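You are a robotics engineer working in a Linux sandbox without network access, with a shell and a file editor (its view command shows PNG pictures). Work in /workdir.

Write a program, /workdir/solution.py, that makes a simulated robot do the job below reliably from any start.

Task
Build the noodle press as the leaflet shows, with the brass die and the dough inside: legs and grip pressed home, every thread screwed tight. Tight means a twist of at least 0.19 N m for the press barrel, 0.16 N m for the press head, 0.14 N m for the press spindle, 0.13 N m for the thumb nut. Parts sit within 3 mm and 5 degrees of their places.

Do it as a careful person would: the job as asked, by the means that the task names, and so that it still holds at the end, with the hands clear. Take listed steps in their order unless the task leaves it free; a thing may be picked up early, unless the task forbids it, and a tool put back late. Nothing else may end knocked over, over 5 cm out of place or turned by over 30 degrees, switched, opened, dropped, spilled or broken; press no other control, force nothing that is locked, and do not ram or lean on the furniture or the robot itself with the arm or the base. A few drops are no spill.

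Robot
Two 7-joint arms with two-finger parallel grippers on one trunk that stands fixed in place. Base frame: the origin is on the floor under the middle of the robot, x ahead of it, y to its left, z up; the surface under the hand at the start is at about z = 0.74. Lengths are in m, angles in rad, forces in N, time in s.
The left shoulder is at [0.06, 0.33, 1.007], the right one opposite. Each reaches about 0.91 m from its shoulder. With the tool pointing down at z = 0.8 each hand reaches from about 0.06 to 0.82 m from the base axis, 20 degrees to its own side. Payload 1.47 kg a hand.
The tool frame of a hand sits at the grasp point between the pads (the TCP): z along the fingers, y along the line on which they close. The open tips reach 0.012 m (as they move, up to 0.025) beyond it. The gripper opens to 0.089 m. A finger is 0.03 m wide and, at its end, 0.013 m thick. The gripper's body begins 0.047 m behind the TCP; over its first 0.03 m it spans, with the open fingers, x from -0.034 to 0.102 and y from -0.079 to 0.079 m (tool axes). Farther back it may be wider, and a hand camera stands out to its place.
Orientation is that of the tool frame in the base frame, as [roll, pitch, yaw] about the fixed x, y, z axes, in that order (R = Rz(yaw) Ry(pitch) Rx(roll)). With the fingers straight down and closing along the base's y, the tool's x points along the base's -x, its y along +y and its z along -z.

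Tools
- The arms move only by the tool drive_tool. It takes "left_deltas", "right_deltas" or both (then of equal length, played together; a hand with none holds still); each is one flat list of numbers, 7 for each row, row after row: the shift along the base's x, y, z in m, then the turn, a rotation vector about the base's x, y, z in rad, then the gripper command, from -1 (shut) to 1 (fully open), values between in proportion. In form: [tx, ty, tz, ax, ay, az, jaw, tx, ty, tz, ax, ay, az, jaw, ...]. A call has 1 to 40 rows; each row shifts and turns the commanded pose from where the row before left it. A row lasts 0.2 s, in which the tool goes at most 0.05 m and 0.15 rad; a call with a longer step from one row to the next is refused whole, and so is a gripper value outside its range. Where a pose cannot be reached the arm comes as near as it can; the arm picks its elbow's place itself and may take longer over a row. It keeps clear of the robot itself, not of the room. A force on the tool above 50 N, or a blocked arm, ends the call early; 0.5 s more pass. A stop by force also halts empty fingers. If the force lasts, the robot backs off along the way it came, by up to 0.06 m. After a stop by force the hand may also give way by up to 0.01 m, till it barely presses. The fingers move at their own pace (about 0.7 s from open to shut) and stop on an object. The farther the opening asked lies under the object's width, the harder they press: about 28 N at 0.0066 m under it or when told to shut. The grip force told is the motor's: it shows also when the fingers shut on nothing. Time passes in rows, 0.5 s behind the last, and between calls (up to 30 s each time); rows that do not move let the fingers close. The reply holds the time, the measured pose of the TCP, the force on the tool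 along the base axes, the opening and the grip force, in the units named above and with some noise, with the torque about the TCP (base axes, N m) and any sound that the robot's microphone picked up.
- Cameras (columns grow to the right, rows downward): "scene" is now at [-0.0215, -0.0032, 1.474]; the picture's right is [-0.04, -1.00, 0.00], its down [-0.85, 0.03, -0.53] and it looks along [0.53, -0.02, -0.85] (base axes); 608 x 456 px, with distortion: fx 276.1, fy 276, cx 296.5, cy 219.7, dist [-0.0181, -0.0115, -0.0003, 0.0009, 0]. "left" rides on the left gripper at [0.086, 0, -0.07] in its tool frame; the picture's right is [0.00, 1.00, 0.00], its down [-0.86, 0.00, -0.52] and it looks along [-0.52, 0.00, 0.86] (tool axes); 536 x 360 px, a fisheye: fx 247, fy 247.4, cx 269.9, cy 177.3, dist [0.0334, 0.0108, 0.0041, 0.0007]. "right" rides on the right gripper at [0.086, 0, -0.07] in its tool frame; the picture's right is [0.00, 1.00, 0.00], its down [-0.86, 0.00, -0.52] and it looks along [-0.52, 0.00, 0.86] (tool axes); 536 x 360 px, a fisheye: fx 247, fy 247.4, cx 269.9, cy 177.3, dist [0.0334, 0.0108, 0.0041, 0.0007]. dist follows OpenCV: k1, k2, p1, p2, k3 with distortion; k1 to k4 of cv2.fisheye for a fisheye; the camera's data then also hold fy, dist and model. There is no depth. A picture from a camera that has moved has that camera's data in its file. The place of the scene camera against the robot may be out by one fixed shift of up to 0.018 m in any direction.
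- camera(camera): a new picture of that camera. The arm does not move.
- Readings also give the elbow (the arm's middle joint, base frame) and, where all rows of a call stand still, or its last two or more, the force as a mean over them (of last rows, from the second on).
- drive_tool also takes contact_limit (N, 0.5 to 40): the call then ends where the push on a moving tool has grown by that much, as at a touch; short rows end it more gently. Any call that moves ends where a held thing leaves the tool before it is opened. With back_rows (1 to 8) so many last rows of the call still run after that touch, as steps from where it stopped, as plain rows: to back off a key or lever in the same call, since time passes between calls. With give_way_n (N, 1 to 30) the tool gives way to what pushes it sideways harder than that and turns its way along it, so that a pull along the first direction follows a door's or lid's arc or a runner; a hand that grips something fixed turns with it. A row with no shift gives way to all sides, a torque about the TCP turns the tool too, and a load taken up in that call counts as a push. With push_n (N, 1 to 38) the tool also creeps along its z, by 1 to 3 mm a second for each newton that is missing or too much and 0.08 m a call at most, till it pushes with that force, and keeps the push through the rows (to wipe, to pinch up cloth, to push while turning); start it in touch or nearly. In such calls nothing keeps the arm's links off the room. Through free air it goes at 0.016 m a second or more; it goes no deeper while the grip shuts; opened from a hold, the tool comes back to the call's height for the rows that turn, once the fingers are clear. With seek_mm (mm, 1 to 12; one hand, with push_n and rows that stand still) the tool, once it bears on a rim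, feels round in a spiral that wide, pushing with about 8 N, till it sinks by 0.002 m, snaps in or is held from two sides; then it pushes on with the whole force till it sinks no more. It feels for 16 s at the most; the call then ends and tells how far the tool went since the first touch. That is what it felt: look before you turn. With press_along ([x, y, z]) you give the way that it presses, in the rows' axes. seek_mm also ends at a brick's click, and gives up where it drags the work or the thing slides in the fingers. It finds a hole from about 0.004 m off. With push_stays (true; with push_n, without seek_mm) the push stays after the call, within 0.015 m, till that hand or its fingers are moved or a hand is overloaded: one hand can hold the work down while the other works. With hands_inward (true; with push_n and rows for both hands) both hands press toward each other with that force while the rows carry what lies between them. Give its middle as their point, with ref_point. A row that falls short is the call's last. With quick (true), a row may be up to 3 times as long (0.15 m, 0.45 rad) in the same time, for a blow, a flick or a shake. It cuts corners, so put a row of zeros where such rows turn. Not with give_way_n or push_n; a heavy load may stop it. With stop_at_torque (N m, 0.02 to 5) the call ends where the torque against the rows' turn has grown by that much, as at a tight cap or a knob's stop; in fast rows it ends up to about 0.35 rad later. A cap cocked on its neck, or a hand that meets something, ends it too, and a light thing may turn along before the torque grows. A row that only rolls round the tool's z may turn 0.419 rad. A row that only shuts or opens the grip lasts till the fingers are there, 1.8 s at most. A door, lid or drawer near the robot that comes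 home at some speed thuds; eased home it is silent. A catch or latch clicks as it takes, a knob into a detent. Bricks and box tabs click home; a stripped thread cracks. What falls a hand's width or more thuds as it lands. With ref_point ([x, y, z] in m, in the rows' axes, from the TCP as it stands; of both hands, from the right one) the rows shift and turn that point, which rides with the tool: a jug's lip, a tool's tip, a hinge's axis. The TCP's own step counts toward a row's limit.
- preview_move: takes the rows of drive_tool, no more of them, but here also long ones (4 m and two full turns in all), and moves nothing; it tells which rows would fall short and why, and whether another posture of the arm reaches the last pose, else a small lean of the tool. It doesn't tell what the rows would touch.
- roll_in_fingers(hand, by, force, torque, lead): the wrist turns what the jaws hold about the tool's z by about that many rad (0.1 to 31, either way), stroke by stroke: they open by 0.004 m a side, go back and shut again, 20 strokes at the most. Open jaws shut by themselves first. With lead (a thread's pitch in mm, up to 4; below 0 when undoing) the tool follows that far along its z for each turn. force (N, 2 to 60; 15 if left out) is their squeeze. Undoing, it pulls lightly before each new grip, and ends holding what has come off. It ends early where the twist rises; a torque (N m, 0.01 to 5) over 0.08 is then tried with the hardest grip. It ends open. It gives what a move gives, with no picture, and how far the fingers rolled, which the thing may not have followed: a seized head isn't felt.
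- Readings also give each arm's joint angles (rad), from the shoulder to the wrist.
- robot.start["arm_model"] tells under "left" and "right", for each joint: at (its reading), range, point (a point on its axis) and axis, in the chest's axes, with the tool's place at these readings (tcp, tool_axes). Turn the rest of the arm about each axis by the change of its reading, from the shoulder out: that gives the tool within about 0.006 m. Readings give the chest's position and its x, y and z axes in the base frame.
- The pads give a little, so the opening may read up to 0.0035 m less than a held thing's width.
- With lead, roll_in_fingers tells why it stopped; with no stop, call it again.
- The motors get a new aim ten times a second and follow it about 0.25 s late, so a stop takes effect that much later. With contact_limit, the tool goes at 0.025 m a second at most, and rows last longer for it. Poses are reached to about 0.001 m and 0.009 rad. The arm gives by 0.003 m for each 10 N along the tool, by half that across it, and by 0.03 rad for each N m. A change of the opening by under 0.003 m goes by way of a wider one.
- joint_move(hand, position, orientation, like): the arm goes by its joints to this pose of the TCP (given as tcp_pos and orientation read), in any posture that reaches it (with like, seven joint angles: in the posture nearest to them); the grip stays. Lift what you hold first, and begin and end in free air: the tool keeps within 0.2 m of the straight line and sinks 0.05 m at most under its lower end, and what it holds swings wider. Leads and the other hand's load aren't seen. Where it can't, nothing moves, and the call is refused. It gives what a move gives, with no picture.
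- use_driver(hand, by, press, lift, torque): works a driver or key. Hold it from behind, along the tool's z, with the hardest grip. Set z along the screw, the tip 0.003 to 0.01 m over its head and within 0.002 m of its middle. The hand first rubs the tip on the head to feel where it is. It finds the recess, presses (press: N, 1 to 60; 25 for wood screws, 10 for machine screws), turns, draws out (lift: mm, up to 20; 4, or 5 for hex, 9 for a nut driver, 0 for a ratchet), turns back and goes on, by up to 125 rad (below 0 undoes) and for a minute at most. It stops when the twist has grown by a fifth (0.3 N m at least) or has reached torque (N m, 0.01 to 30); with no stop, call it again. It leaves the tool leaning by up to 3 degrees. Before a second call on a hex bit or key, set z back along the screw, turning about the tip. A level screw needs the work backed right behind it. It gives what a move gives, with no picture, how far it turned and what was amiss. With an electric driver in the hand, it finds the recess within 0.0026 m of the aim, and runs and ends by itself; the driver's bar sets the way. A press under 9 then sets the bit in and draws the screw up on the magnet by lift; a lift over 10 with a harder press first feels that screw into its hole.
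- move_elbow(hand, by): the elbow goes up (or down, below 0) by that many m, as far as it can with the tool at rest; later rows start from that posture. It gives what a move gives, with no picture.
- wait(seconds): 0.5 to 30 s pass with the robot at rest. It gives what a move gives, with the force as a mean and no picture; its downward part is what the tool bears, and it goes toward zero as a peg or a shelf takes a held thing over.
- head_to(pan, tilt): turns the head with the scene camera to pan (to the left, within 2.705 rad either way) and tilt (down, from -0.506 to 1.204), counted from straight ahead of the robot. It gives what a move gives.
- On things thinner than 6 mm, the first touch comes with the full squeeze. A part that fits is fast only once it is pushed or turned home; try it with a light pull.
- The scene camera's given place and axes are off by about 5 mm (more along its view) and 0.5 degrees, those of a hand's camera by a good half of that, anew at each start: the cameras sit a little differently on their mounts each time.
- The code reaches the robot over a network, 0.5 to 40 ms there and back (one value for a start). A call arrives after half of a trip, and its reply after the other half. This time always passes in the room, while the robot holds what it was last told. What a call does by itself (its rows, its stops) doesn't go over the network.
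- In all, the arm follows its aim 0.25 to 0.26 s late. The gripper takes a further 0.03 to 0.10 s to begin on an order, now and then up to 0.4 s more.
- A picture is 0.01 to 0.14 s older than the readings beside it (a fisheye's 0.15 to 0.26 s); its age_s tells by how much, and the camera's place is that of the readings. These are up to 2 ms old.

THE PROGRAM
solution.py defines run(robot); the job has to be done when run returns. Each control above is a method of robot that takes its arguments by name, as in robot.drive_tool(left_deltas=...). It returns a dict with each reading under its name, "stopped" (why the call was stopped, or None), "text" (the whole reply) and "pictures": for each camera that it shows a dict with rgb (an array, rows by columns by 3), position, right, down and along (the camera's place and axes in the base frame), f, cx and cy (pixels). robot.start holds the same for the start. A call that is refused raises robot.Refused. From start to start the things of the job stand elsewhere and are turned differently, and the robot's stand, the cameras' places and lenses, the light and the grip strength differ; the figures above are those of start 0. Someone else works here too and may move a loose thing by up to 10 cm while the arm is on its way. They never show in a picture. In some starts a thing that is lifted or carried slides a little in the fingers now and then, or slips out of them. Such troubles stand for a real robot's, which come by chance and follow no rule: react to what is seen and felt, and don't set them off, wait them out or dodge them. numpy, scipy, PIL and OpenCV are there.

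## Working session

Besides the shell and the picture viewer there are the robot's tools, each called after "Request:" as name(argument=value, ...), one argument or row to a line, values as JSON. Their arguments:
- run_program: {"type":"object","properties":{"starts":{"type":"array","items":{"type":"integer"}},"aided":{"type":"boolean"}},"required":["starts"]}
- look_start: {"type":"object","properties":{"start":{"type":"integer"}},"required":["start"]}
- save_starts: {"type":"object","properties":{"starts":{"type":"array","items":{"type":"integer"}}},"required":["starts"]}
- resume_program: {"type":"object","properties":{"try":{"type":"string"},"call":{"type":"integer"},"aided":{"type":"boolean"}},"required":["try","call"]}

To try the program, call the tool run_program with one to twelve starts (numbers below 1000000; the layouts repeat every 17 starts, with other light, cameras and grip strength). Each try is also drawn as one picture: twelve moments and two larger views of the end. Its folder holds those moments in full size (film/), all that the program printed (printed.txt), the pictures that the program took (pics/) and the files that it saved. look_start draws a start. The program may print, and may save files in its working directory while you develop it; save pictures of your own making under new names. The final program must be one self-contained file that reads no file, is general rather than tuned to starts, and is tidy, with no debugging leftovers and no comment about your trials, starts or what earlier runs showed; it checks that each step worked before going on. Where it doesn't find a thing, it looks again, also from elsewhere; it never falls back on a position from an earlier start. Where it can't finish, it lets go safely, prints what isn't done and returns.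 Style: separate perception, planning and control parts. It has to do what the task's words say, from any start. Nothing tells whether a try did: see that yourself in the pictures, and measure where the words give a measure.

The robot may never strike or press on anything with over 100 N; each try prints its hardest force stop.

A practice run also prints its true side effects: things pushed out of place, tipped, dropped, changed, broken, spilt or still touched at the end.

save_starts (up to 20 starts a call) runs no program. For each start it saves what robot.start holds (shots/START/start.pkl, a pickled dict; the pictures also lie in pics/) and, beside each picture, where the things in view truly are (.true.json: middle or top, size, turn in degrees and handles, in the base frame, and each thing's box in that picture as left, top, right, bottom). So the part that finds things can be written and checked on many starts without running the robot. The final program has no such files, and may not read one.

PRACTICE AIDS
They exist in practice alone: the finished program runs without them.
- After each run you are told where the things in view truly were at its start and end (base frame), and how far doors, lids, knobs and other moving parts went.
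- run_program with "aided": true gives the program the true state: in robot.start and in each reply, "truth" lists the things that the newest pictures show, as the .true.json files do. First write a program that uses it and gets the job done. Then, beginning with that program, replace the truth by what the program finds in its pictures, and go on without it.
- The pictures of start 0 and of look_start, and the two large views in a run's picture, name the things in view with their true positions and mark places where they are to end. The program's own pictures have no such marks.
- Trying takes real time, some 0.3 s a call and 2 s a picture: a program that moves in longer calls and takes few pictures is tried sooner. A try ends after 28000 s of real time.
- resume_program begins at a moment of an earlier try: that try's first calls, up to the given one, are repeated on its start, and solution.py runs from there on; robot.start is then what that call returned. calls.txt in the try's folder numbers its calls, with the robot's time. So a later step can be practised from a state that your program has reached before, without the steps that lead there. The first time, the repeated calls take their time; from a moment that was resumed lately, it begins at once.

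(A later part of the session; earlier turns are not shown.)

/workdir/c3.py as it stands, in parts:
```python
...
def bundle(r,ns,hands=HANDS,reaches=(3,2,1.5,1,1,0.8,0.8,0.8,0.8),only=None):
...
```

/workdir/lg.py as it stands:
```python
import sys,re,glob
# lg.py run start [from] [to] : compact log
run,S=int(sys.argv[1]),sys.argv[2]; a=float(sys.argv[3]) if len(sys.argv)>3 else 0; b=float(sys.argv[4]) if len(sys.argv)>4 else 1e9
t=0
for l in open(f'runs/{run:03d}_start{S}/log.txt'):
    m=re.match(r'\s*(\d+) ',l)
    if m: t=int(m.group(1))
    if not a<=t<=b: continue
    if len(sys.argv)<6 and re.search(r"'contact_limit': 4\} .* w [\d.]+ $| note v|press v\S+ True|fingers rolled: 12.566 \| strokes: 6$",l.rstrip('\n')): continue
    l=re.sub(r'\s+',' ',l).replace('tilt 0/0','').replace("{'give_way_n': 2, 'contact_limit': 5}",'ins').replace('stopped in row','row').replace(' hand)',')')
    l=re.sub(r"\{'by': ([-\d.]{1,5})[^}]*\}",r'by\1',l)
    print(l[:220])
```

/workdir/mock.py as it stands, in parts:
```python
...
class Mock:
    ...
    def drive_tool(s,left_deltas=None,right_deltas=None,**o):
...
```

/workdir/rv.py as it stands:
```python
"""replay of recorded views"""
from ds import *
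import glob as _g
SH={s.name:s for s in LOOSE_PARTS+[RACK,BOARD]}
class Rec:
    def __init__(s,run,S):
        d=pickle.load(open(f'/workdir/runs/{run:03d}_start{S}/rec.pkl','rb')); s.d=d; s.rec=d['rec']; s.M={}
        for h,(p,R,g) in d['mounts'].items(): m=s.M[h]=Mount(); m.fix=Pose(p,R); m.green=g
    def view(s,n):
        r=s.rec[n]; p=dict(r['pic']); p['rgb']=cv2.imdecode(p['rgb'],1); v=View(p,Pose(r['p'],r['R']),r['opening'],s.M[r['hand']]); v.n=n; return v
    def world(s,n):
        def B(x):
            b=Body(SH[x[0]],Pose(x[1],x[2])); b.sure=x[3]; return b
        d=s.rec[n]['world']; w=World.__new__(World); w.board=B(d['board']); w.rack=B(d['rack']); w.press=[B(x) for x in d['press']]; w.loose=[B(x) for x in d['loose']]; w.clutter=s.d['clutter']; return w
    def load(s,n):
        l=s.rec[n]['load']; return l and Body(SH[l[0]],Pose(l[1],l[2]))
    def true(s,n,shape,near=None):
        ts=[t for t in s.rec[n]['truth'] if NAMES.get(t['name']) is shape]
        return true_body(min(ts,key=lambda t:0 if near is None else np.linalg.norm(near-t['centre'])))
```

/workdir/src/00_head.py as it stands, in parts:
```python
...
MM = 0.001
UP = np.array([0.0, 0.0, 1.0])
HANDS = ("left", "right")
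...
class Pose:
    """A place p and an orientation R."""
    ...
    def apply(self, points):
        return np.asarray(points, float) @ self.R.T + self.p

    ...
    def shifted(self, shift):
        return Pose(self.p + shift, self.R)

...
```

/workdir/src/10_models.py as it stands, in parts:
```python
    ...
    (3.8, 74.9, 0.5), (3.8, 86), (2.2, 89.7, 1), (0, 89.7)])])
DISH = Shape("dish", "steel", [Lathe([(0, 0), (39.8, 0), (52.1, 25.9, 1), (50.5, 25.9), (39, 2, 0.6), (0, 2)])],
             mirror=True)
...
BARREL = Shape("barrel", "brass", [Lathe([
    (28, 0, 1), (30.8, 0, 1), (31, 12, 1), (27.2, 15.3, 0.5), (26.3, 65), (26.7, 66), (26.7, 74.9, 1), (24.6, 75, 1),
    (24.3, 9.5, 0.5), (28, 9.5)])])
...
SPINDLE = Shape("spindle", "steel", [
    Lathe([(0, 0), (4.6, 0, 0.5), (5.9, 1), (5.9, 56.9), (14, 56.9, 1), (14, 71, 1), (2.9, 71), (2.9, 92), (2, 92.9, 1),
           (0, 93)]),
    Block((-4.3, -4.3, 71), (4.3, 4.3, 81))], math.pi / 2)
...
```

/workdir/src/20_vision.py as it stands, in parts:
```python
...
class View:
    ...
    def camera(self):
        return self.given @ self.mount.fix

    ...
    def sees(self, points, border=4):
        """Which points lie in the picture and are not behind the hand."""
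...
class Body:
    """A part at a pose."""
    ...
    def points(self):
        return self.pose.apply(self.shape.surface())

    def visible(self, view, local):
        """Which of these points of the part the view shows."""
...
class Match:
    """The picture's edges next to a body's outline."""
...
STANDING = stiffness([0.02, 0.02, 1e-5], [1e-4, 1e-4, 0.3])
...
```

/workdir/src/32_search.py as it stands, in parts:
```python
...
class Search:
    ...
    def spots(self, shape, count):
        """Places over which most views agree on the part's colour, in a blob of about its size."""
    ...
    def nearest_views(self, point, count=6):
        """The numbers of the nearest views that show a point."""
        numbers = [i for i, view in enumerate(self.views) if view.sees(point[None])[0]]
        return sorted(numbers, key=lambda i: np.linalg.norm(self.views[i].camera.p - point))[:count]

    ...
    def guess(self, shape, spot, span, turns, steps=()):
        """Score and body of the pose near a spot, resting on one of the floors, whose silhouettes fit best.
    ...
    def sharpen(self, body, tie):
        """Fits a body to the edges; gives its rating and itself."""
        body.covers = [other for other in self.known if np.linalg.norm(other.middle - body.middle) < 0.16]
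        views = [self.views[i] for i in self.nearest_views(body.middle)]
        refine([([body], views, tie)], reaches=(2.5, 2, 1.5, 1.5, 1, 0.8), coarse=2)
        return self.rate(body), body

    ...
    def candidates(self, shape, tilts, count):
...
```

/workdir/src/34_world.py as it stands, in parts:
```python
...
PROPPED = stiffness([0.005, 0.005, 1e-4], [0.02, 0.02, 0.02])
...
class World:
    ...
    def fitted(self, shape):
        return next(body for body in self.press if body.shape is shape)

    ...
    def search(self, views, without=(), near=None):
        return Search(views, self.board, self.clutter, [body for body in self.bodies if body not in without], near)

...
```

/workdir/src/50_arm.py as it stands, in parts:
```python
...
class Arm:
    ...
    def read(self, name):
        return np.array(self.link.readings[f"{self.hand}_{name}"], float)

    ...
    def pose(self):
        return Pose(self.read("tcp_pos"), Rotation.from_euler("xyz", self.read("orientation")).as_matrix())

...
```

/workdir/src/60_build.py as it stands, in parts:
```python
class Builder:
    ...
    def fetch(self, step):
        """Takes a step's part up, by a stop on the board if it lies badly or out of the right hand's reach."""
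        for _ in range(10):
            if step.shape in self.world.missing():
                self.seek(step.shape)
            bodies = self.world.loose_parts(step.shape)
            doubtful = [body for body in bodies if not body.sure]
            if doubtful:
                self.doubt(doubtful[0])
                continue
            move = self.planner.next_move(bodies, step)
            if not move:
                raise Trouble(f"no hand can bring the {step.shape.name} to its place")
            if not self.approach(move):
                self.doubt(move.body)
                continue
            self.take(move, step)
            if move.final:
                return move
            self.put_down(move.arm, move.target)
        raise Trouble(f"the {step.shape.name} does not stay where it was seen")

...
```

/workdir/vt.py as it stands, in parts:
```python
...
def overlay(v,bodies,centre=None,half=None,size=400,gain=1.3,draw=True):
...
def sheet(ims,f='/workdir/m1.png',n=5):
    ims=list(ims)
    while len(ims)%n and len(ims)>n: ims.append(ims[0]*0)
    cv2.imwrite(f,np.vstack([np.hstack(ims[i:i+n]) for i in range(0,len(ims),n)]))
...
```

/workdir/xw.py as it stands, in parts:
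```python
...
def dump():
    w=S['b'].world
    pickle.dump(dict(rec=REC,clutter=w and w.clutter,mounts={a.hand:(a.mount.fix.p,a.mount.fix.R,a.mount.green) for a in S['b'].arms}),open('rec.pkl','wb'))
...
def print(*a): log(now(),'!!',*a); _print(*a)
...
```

View /workdir/m1.png

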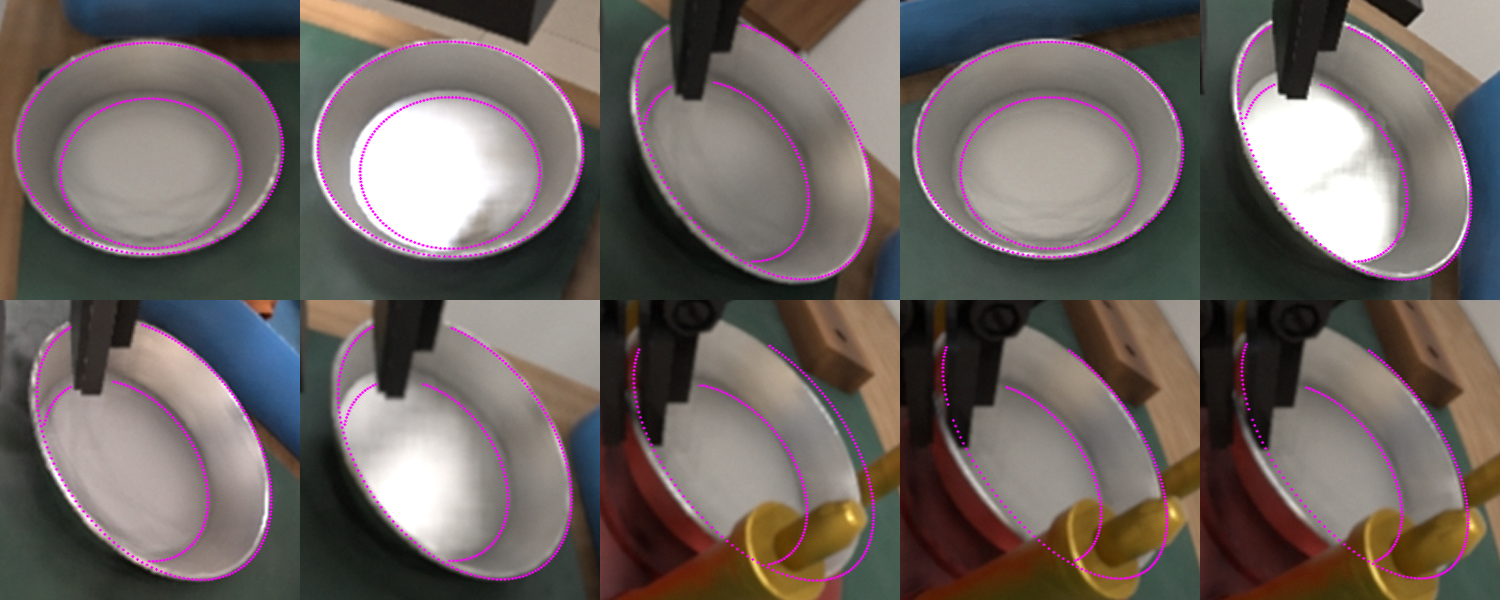

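```bash
cd /workdir; export OMP_NUM_THREADS=1 OPENBLAS_NUM_THREADS=1; python3 lg.py 23 16 215 260 | head; cat > c7.py <<'E'
from c3 import *
pairs=[]
for S in (7,0,4,3):
    r=Rec(23,S); B=bundle(r,range(45),reaches=(2,1.5,1,0.8)); pickle.dump({h:r.M[h] for h in HANDS},open(f'worlds/m23_{S}.pkl','wb'))
    d=[b for b in B if b.shape is DISH][0]
    pairs+=[(Body(DISH,d.pose),v) for v in d.cov if v.n in (24,25,26,27)]
def scan(rs,zs):
    out=np.zeros((len(zs),len(rs)))
    a=np.arange(120)*2*np.pi/120; c,s=np.cos(a),np.sin(a)
    for i,z in enumerate(zs):
        for j,r in enumerate(rs):
            t=n=0
            for b,v in pairs:
                P=np.c_[r*c,r*s,z+0*c]*MM; ok=v.sees(b.pose.apply(P))
                if z<10: ok&=b.visible(v,np.c_[38*c,38*s,3+0*c]*MM)
                m=Match(v,b,(P[ok],np.c_[-s,c,0*c][ok],np.ones(ok.sum())),1); t+=m.agreement.sum(); n+=ok.sum()
            out[i,j]=t/n
    print('    ',rs); [print(z,(o*100).astype(int)) for z,o in zip(zs,out)]
scan(np.arange(37,43.1,0.5),np.arange(0,5.1,1)); scan(np.arange(49,54.1,0.5),np.arange(24,28.1,0.5))
E
python3 c7.py
```

```text
 216 confirm v35 dish True r0.51 err[-1. 0.8 -0.1]  
 221 closed w4.3 grip [-0.8 0. 0.1] 
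 229 held v37 s0.47 [ 0.8 3. -1.3] [-2.1 2.1 -1. ] nom err[2.3 1.1 2. ] tilt 0/3 SLID err[-0.3 0.8 2. ] tilt 3/3 
 232 #117 drive l ins p [0.4262, 0.0694, 0.793] F [1.5, 0.7, 0.2] w 0.0043 row 6 (left): touch 
 249 #118 drive l {'push_n': 8, 'seek_mm': 3, 'press_along': [0, 0, -1]} p [0.4268, 0.0677, 0.7909] F [1.9, 1.2, 6.7] w 0.0043 the left tool went since the first touch: [0.0005, -0.0017, -0.0017] 
 252 fitted v38 dish s0.54 shown 96 dz-0.6 tilt2 err[ 4.7 1.5 -3. ] tilt 2/4 
 252 #121 == collar left final c-0.7 lean0 depth0 aside0 [0.421 0.262 0.759] -> [0.479 0.07 0.837] real 562 
 259 confirm v39 collar True r0.71 err[-0.8 0.4 0.5]  dyaw 0.4 
     [37.  37.5 38.  38.5 39.  39.5 40.  40.5 41.  41.5 42.  42.5 43. ]
0.0 [34 34 34 34 36 40 41 41 40 39 38 36 33]
1.0 [33 33 33 34 35 37 37 37 38 39 41 40 38]
2.0 [33 33 30 29 30 32 34 37 43 47 48 45 41]
3.0 [31 30 28 26 26 31 40 47 52 51 47 41 34]
4.0 [27 27 26 26 31 39 48 51 49 43 37 35 34]
5.0 [29 30 31 34 37 40 42 41 38 38 43 48 48]
     [49.  49.5 50.  50.5 51.  51.5 52.  52.5 53.  53.5 54. ]
24.0 [17 26 34 40 47 53 58 58 55 54 51]
24.5 [17 26 36 43 51 61 67 70 65 55 46]
25.0 [18 26 37 48 61 73 74 71 65 53 44]
25.5 [18 28 44 58 69 77 74 64 62 56 48]
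26.0 [25 38 54 63 67 69 68 67 63 60 53]
26.5 [38 48 55 57 57 64 70 73 65 57 49]
27.0 [46 48 48 50 57 66 71 70 61 50 43]
27.5 [42 42 46 54 62 65 62 59 54 48 38]
28.0 [40 45 52 58 59 53 48 49 47 43 35]
```

```bash
cd /workdir; export OMP_NUM_THREADS=1 OPENBLAS_NUM_THREADS=1; python3 - <<'E'
from rv import *
ims=[]
for S in (7,3,0,16,4):
    r=Rec(23,S); last=None; print(S)
    for n,x in enumerate(r.rec):
        t=[(t['name'][:10],t['centre'],t['tilt']) for t in x['truth'] if t['name'] in('brass die','rice dough','piston','press barrel') and t['centre'][2]>0.84]
        for u in t:
            if not last or u not in last: print('  ',n,u,end='')
        last=t
    print()
    n=[n for n,x in enumerate(r.rec) if x['load'] and x['load'][0]=='dough' and 'insert' in x['where']][0]+1
    w=r.world(n); v=r.view(n); ims.append(overlay(v,[w.fitted(BARREL)],centre=w.fitted(BARREL).top-0.01*UP,half=75,size=300,draw=False))
sheet(ims)
E
grep -h -A3 "== dough" runs/023_start*/log.txt | grep -c x; for s in 7 3 0 16 4; do grep -A9 "== dough" runs/023_start$s/log.txt | grep give_way | head -1 | cut -c60-130; done
```

```text
7
   37 ('brass die', [0.349, 0.006, 0.884], 0)   38 ('brass die', [0.348, 0.006, 0.853], 0)   41 ('press barr', [0.348, 0.006, 0.92], 0)   42 ('press barr', [0.348, 0.007, 0.882], 0)   45 ('rice dough', [0.349, 0.005, 0.961], 0)   46 ('brass die', [0.348, 0.007, 0.853], 0)   46 ('rice dough', [0.349, 0.007, 0.871], 16)   49 ('piston', [0.349, 0.006, 0.954], 0)   50 ('rice dough', [0.347, 0.007, 0.868], 0)   50 ('piston', [0.347, 0.007, 0.902], 0)   54 ('brass die', [0.348, 0.006, 0.853], 0)   54 ('piston', [0.348, 0.007, 0.902], 0)   58 ('rice dough', [0.347, 0.006, 0.868], 0)   58 ('piston', [0.347, 0.007, 0.902], 0)   69 ('brass die', [0.349, 0.007, 0.853], 0)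   69 ('rice dough', [0.348, 0.007, 0.868], 0)   69 ('piston', [0.348, 0.008, 0.902], 0)   69 ('press barr', [0.349, 0.007, 0.882], 0)
3
   37 ('brass die', [0.377, 0.021, 0.882], 0)   38 ('brass die', [0.38, 0.021, 0.853], 0)   41 ('press barr', [0.381, 0.023, 0.92], 0)   42 ('press barr', [0.38, 0.02, 0.882], 0)   45 ('rice dough', [0.379, 0.02, 0.958], 1)   46 ('rice dough', [0.379, 0.02, 0.872], 23)
0
   37 ('brass die', [0.431, -0.032, 0.883], 1)   38 ('brass die', [0.431, -0.028, 0.853], 0)   41 ('press barr', [0.431, -0.029, 0.921], 0)   42 ('brass die', [0.431, -0.03, 0.853], 0)   42 ('press barr', [0.43, -0.03, 0.882], 0)   45 ('rice dough', [0.429, -0.032, 0.959], 0)   46 ('rice dough', [0.431, -0.03, 0.868], 0)   49 ('piston', [0.431, -0.03, 0.956], 1)   50 ('piston', [0.431, -0.03, 0.902], 0)   58 ('brass die', [0.431, -0.031, 0.853], 0)   67 ('brass die', [0.43, -0.03, 0.853], 0)   67 ('rice dough', [0.43, -0.029, 0.868], 0)   67 ('piston', [0.43, -0.029, 0.902], 0)   67 ('press barr', [0.429, -0.03, 0.882], 0)   71 ('brass die', [0.432, -0.03, 0.853], 0)   71 ('rice dough', [0.432, -0.029, 0.868], 0)   71 ('piston', [0.432, -0.029, 0.902], 0)   71 ('press barr', [0.431, -0.03, 0.882], 0)
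16
   45 ('brass die', [0.479, 0.071, 0.882], 0)   46 ('brass die', [0.481, 0.07, 0.853], 0)   49 ('press barr', [0.48, 0.069, 0.92], 0)   50 ('press barr', [0.48, 0.07, 0.882], 0)   53 ('rice dough', [0.481, 0.071, 0.961], 1)   54 ('brass die', [0.48, 0.07, 0.853], 0)   54 ('rice dough', [0.48, 0.069, 0.868], 0)   64 ('piston', [0.48, 0.07, 0.954], 0)   65 ('brass die', [0.481, 0.07, 0.853], 0)   65 ('rice dough', [0.481, 0.07, 0.868], 0)   65 ('piston', [0.48, 0.071, 0.902], 0)   65 ('press barr', [0.481, 0.071, 0.882], 0)   69 ('rice dough', [0.481, 0.069, 0.868], 0)   69 ('piston', [0.48, 0.07, 0.902], 0)   69 ('press barr', [0.481, 0.07, 0.882], 0)   73 ('brass die', [0.481, 0.069, 0.853], 0)   73 ('rice dough', [0.48, 0.069, 0.868], 0)   73 ('press barr', [0.48, 0.07, 0.882], 0)   84 ('press barr', [0.48, 0.069, 0.882], 0)
4
   39 ('brass die', [0.479, 0.019, 0.883], 0)   40 ('brass die', [0.481, 0.019, 0.853], 0)   45 ('press barr', [0.479, 0.018, 0.919], 1)   46 ('brass die', [0.48, 0.02, 0.853], 0)   46 ('press barr', [0.48, 0.02, 0.882], 0)   49 ('rice dough', [0.481, 0.02, 0.961], 1)   50 ('brass die', [0.481, 0.02, 0.853], 0)   50 ('rice dough', [0.481, 0.02, 0.868], 0)   58 ('piston', [0.482, 0.021, 0.955], 1)   59 ('piston', [0.48, 0.02, 0.902], 0)   63 ('rice dough', [0.482, 0.02, 0.868], 0)   63 ('piston', [0.481, 0.02, 0.902], 0)   63 ('press barr', [0.481, 0.02, 0.882], 0)
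0
5} p [0.3473, 0.0049, 0.9446] F [0.5, 0.0, -0.2] w 0.0386 
5} p [0.3811, 0.0214, 0.9462] F [0.2, -0.3, -0.2] w 0.0384 
5} p [0.4326, -0.0306, 0.9476] F [-0.3, 0.1, -0.4] w 0.0388 
5} p [0.48, 0.0676, 0.9468] F [-0.6, -0.4, -0.9] w 0.0388 
5} p [0.4822, 0.0199, 0.9472] F [-0.2, 0.5, 0.0] w 0.0393 
```

View /workdir/m1.png

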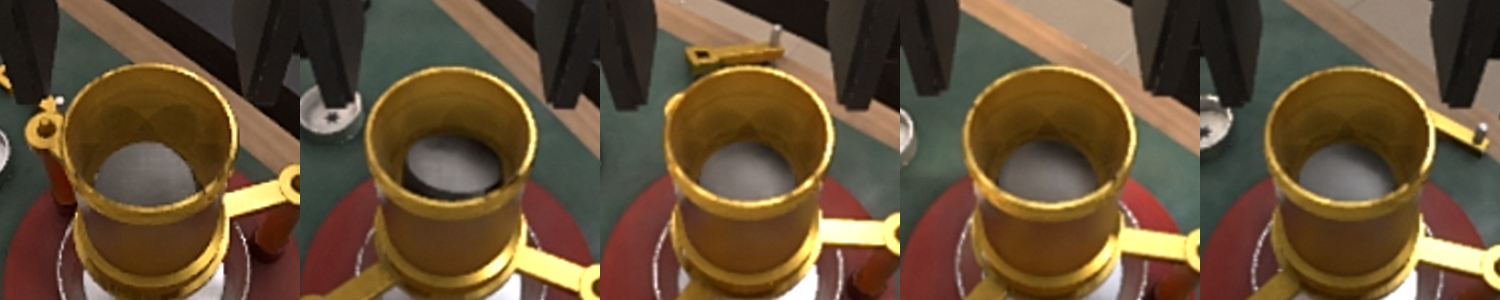

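```bash
cd /workdir; sed -n 165,172p runs/023_start3/calls.txt | cut -c1-150; cat > solution.py <<'E'
import numpy as np
def run(robot):
    def log(*a):
        open('log.txt','a').write(' '.join(map(str,a))+'\n')
    def dough():
        r=robot.camera(camera='right'); return [(t['centre'],t['tilt']) for t in r.get('truth',[]) if t['name']=='rice dough']
    def d(rows,**k):
        r=robot.drive_tool(right_deltas=[float(x) for row in rows for x in (*row,0,0,0,-1)],**k); log(k,r['right_tcp_pos'],r['right_contact_force'],r['stopped']); return np.array(r['right_tcp_pos'])
    log(dough())
    p=d([(0,0,0)])
    goal=np.array([0.380,0.020,0.889+0.025+0.02])
    p=d([(goal-p)/4]*4+[(0,0,0)])
    p=d([(0,0,-0.002)]*12,contact_limit=5)
    log(dough())
    p=d([(0,0,0)]*4,push_n=10)
    log(dough())
    p=d([(0,0,0.015)]*4)
    log(dough())
E
```

```text
165 364.8 s camera
166 366.1 s drive_tool
167 369.8 s drive_tool
168 370.7 s drive_tool
169 372.0 s drive_tool
170 372.0 s camera
171 374.4 s drive_tool
172 375.9 s joint_move
```

Request:
resume_program(
  try="023_start3",
  call=170,
  aided=true,
)

```text
start 3: the program ran to its end; ended at 384 s after 9 calls; force stops 0; side effects: none; picture: runs/024_start3/film.png
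truly, at the start (base frame, m): press base middle [0.38, 0.02, 0.763], turned -90.0 degrees; noodle dish middle [0.353, 0.394, 0.763], turned 77.0 degrees; three-armed collar middle [0.396, 0.219, 0.758], turned -162.0 degrees; brass die middle [0.421, -0.27, 0.759], turned 38.0 degrees; rice dough middle [0.412, -0.34, 0.77], turned -105.0 degrees; piston middle [0.319, -0.408, 0.764], turned 147.0 degrees; crank middle [0.271, -0.315, 0.764], turned -26.0 degrees; press leg middle [0.53, 0.4, 0.81], turned -90.0 degrees; press leg middle [0.53, 0.33, 0.81], turned -90.0 degrees; press leg middle [0.53, 0.26, 0.81], turned -90.0 degrees; press barrel middle [0.538, 0.037, 0.787], turned 166.0 degrees; press head middle [0.516, -0.271, 0.767], turned -23.0 degrees; press spindle middle [0.616, 0.325, 0.786], turned -81.0 degrees; thumb nut middle [0.297, -0.236, 0.758], turned 39.0 degrees; wooden grip middle [0.449, -0.43, 0.75], turned 167.0 degrees; wooden block middle [0.53, 0.295, 0.765], turned -90.0 degrees
truly, at the end (base frame, m): press base middle [0.38, 0.02, 0.763], turned -90.0 degrees; noodle dish middle [0.38, 0.022, 0.773], turned -44.0 degrees; three-armed collar middle [0.371, 0.004, 0.845], turned 151.0 degrees; brass die middle [0.38, 0.021, 0.853], turned 98.0 degrees; rice dough middle [0.381, 0.021, 0.868], turned -49.0 degrees; piston middle [0.319, -0.408, 0.764], turned 147.0 degrees; crank middle [0.271, -0.315, 0.764], turned -26.0 degrees; press leg middle [0.344, -0.042, 0.807], turned -165.0 degrees; press leg middle [0.344, 0.083, 0.807], turned 180.0 degrees; press leg middle [0.452, 0.02, 0.807], turned -90.0 degrees; press barrel middle [0.38, 0.02, 0.882], turned 2.0 degrees; press head middle [0.516, -0.271, 0.767], turned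 -23.0 degrees; press spindle middle [0.616, 0.325, 0.786], turned -81.0 degrees; thumb nut middle [0.297, -0.236, 0.758], turned 39.0 degrees; wooden grip middle [0.449, -0.43, 0.75], turned 167.0 degrees; green board middle [0.41, 0.02, 0.745], turned -90.0 degrees
```

```bash
cd /workdir; cat runs/024_start3/log.txt; python3 lg.py 23 16 425 500 | head -20; python3 lg.py 23 16 150 216 | head -20
```

```text
[([0.381, 0.021, 0.868], 0)]
{} [0.3802, 0.0217, 0.9726] [-0.3, 0.3, 0.9] None
{} [0.38, 0.0197, 0.9346] [0.2, 0.6, 0.8] None
{'contact_limit': 5} [0.3806, 0.02, 0.9124] [-1.1, -0.5, 2.3] None
[([0.381, 0.021, 0.868], 0)]
{'push_n': 10} [0.3808, 0.0201, 0.9123] [-2.6, -2.6, 9.0] None
[([0.381, 0.021, 0.868], 0)]
{} [0.3803, 0.0188, 0.9669] [-0.8, -0.6, 0.6] None
[([0.381, 0.021, 0.868], 0)]
 434 fitted v54,55,56,57 dough s0.71 shown 87 dz1.2 tilt1 err[-0.4 0.6 1.4] tilt 1/0 
 434 #198 == piston right final c1.2 lean0 depth0 aside0 [ 0.477 -0.222 0.764] -> [0.48 0.07 0.903] real 950 
 447 confirm v58 piston False r-0.03 err[-50.8 27.5 0. ]  
 460 confirm v59,60,61 grip True r0.56 err[ 0. -0.5 0.5]  
 460 FIND v59,60,61 ['piston'] -> 1 
 piston r0.63 [ 0.528 -0.251 0.764] sure err[ 0.2 -1. 0. ]  
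 460 #211 == piston right final c1.2 lean0 depth0 aside0 [ 0.528 -0.251 0.764] -> [0.48 0.07 0.903] real 986 
 466 confirm v62 piston True r0.76 err[-1.7 -1.2 0. ]  
 470 closed w15.8 grip [-1.1 0. 0.8] 
 476 held v64 s0.57 [-0.3 -0.1 0.6] [ 0.1 0.9 -0. ] nom err[-1.5 -1.9 0.4]  SLID err[-2. -2.1 -0.2] tilt 1/0 
 479 #223 drive r ins p [0.481, 0.0693, 0.9608] F [0.2, 0.1, -2.0] w 0.0158 row 7 (right): touch 
 488 #224 drive r {'push_n': 8, 'seek_mm': 3, 'press_along': [0, 0, -1]} p [0.4808, 0.0711, 0.9395] F [-2.4, -2.0, 0.8] w 0.0158 the right tool went since the first touch: [0.0006, 0.0012, -0.0009] | row 4 (right): it sa
 490 fitted v65 piston s0.59 shown 63 dz2.1 tilt1 err[ 0. -1.6 2.4] tilt 1/0 
 490 #227 == head right final c-1.2 lean0 depth0 aside0 [ 0.604 -0.211 0.768] -> [0.48 0.069 0.915] real 1059 
 496 confirm v66 head True r0.78 err[-1.1 -1.2 0.6]  
 500 closed w31.7 grip [ 0.4 0. -0.4] 
 150 #72 drive l ins p [0.4444, 0.0072, 0.8138] F [1.1, 0.3, 3.4] w 0.0173 heard: snap 
 154 fitted v23 leg s0.69 shown 91 dz-1.1 tilt1 err[-0.4 0.2 -1.4] tilt 1/0 
 167 FIND v24,25,26 ['dish'] -> 1 
 dish r0.55 [0.484 0.424 0.763] err[ 0.5 -0.1 -0.1]  
 167 #83 == dish left final c0.4 lean0 depth0 aside0 [0.484 0.424 0.763] -> [0.48 0.07 0.76] real 358 
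 176 confirm v27 dish False r0.48 err[ 0.5 -0.1 -0.1]  
 187 FIND v28,29,30 ['dish'] -> 1 
 dish r0.54 [0.484 0.425 0.763] err[ 0.4 0.6 -0.1]  
 187 #94 == dish left final c0.4 lean0 depth0 aside0 [0.484 0.425 0.763] -> [0.48 0.07 0.76] real 388 
 196 confirm v31 dish False r0.47 err[ 0.4 0.6 -0.1]  
 207 FIND v32,33,34 ['dish'] -> 1 
 dish r0.54 [0.484 0.425 0.763] err[ 0.3 0.9 -0.1]  
 207 #105 == dish left final c0.4 lean0 depth0 aside0 [0.484 0.425 0.763] -> [0.48 0.07 0.76] real 421 
 216 confirm v35 dish True r0.51 err[-1. 0.8 -0.1]  
```

```bash
cd /workdir; export OMP_NUM_THREADS=1 OPENBLAS_NUM_THREADS=1; python3 - <<'E'
def sub(f,a,b):
    s=open(f).read(); assert s.count(a)==1,(f,a,s.count(a)); open(f,'w').write(s.replace(a,b))
sub('src/10_models.py','(39.8, 0), (52.1, 25.9, 1), (50.5, 25.9), (39, 2, 0.6), (0, 2)','(41.2, 0), (52, 25.7, 1), (50.6, 25.7), (41, 3.2, 0.5), (0, 2)')
E
cat > c8.py <<'E'
from c3 import *
rng=np.random.default_rng(0)
for S in map(int,sys.argv[1:]):
    r=Rec(23,S); bundle(r,range(min(len(r.rec),45)),reaches=(2,1.5,1,0.8)); print(S,end=': '); neg=[]
    for n,x in enumerate(r.rec[:90]):
        if 'approach' in x['where'] or (x['where'][-2:]==['g','approach']) or ('fetch' in x['where'] and not x['load'] and 'seek' not in x['where']):
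            v=r.view(n); w=r.world(n); tip=v.tool.apply([0,0,0.04]); b=min(w.loose,key=lambda b:np.linalg.norm(b.points()-tip,axis=1).min())
            s=w.search([v],[b]); rating,c=s.sharpen(Body(b.shape,b.pose),STANDING if b.pose.tilt<0.02 else PROPPED)
            print(f'{b.shape.name[:5]} e{c.support:.2f} c{2*rating-c.support:.2f};'.replace('0.','.'),end=' ')
            for d in (0.008,0.02,0.05):
                a=rng.uniform(0,6.3); p=b.pose.shifted(d*np.array([np.cos(a),np.sin(a),0])); rating,c=s.sharpen(Body(b.shape,p),STANDING)
                if np.linalg.norm(c.middle-b.middle)>0.003 and (rating>0.3 or c.support>0.4): neg.append(f'{b.shape.name[:5]}@{np.linalg.norm(c.middle-b.middle)*1e3:.0f} e{c.support:.2f} c{2*rating-c.support:.2f};'.replace('0.','.'))
    print('\n  NEG',*neg)
E
python3 c8.py 7 0 2 > o1.txt 2>&1 & python3 c8.py 16 4 3 > o2.txt 2>&1; wait; cat o1.txt o2.txt
```

```text
7: leg e.83 c.74; leg e.84 c.66; leg e.85 c.75; dish e.61 c.60; colla e.79 c.89; brass e.85 c.84; barre e.75 c.57; dough e.79 c.86; pisto e.67 c.83; head e.76 c.93; spind e.73 c.69; crank e.79 c1.03; thumb e.71 c.76; grip e.61 c.63; 
  NEG leg@7 e.20 c.42; dish@6 e.31 c.65; colla@8 e.32 c.34; brass@8 e.30 c.32; dough@8 e.17 c.51; pisto@7 e.25 c.49; head@7 e.33 c.57; crank@6 e.62 c.78; thumb@8 e.20 c.46;
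0: leg e.81 c.77; leg e.81 c.57; leg e.87 c.69; dish e.58 c.52; colla e.82 c1.07; brass e.71 c.78; barre e.69 c.84; dough e.73 c.88; pisto e.62 c.90; head e.79 c.92; spind e.72 c.68; crank e.80 c.98; thumb e.72 c.66; grip e.43 c.69; grip e.66 c.62; 
  NEG leg@7 e.28 c.33; dish@5 e.29 c.36; colla@7 e.34 c.72; brass@7 e.29 c.37; barre@6 e.33 c.58; dough@7 e.10 c.54; pisto@7 e.32 c.51; head@8 e.27 c.42; crank@8 e.47 c.77; grip@4 e.38 c.71; grip@17 e.31 c.40;
2: leg e.84 c.63; leg e.82 c.60; leg e.82 c.62; dish e.58 c.65; dish e.58 c.55; dish e.56 c.58; 
  NEG dish@6 e.29 c.46; dish@6 e.25 c.48; dish@6 e.25 c.47;
16: leg e.77 c.73; leg e.80 c.60; leg e.83 c.69; dish e.53 c.67; dish e.39 c.64; dish e.62 c.51; colla e.76 c.89; brass e.68 c.81; barre e.67 c.77; dough e.65 c.83; pisto e.05 c-.09; pisto e.67 c.88; head e.79 c.92; spind e.78 c.67; crank e.67 c.98; thumb e.71 c.75; grip e.65 c.64; 
  NEG leg@7 e.25 c.63; dish@6 e.27 c.58; dish@6 e.28 c.60; colla@8 e.30 c.51; brass@7 e.28 c.39; barre@5 e.33 c.70; dough@7 e.11 c.52; pisto@7 e.21 c.48; head@8 e.25 c.57; grip@7 e.17 c.47;
4: leg e.77 c.69; leg e.76 c.68; leg e.78 c.69; dish e.58 c.62; colla e.62 c.95; brass e.77 c.80; barre e.63 c.82; dough e.69 c.67; pisto e.59 c.92; pisto e.62 c.84; head e.80 c.94; 
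  NEG leg@7 e.29 c.63; colla@8 e.28 c.51; brass@9 e.28 c.34; barre@7 e.29 c.42; dough@6 e.22 c.58; pisto@9 e.24 c.38; pisto@7 e.28 c.44; head@7 e.31 c.60;
3: leg e.80 c.63; leg e.79 c.64; leg e.84 c.71; dish e.59 c.57; colla e.82 c.80; brass e.71 c.78; barre e.84 c.66; dough e.78 c.89; 
  NEG leg@7 e.30 c.57; dish@5 e.37 c.59; colla@7 e.39 c.44; brass@8 e.26 c.37; barre@7 e.31 c.33; dough@6 e.19 c.71;
```

```bash
cd /workdir; export OMP_NUM_THREADS=1 OPENBLAS_NUM_THREADS=1; cat > c9.py <<'E'
from c3 import *
r=Rec(23,4); bundle(r,range(45),reaches=(2,1.5,1,0.8))
ims=[]
for ns in ((76,77,78),range(12)):
    V=[r.view(n) for n in ns]; w=r.world(76); w.loose=[b for b in w.loose if b.shape is not SPINDLE]; t=r.true(76,SPINDLE); print(t.t)
    t.pose=Pose([*t.pose.p[:2],0.74],t.pose.R)
    s=w.search(V,[],t.middle); print([x.round(3) for x in s.spots(SPINDLE,4)],s.guess(SPINDLE,t.middle,0.01,[np.eye(3)])[0]); rating,b=s.sharpen(t,STANDING); print(rating,b.support,b.middle)
    print([(round(a,2),b.middle) for a,b in s.candidates(SPINDLE,(0.0,),4)])
    for i in s.nearest_views(b.middle,3): ims.append(overlay(V[i],[b],size=250))
sheet(ims,n=6)
E
python3 c9.py
```

```text
{'name': 'press spindle', 'centre': [0.313, 0.276, 0.786], 'size': [0.028, 0.028, 0.093], 'yaw': -168.0, 'tilt': 0, 'foot_top_z': [0.74, 0.833]}
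[array([0.316, 0.276, 0.74 ]), array([0.276, 0.356, 0.74 ]), array([0.276, 0.301, 0.74 ]), array([0.331, 0.436, 0.74 ])] 0.5754258
0.5578360665145325 0.5376730776434754 [0.3129 0.2758 0.7865]
[(np.float64(0.55), array([0.3129, 0.2758, 0.7865]))]
{'name': 'press spindle', 'centre': [0.313, 0.276, 0.786], 'size': [0.028, 0.028, 0.093], 'yaw': -168.0, 'tilt': 0, 'foot_top_z': [0.74, 0.833]}
[array([0.311, 0.276, 0.74 ]), array([0.431, 0.366, 0.74 ]), array([0.351, 0.386, 0.74 ]), array([0.351, 0.356, 0.74 ])] 0.4322763
0.5462587324751633 0.6540456410195862 [0.3127 0.276  0.7865]
[(np.float64(0.55), array([0.3127, 0.2759, 0.7865]))]
```

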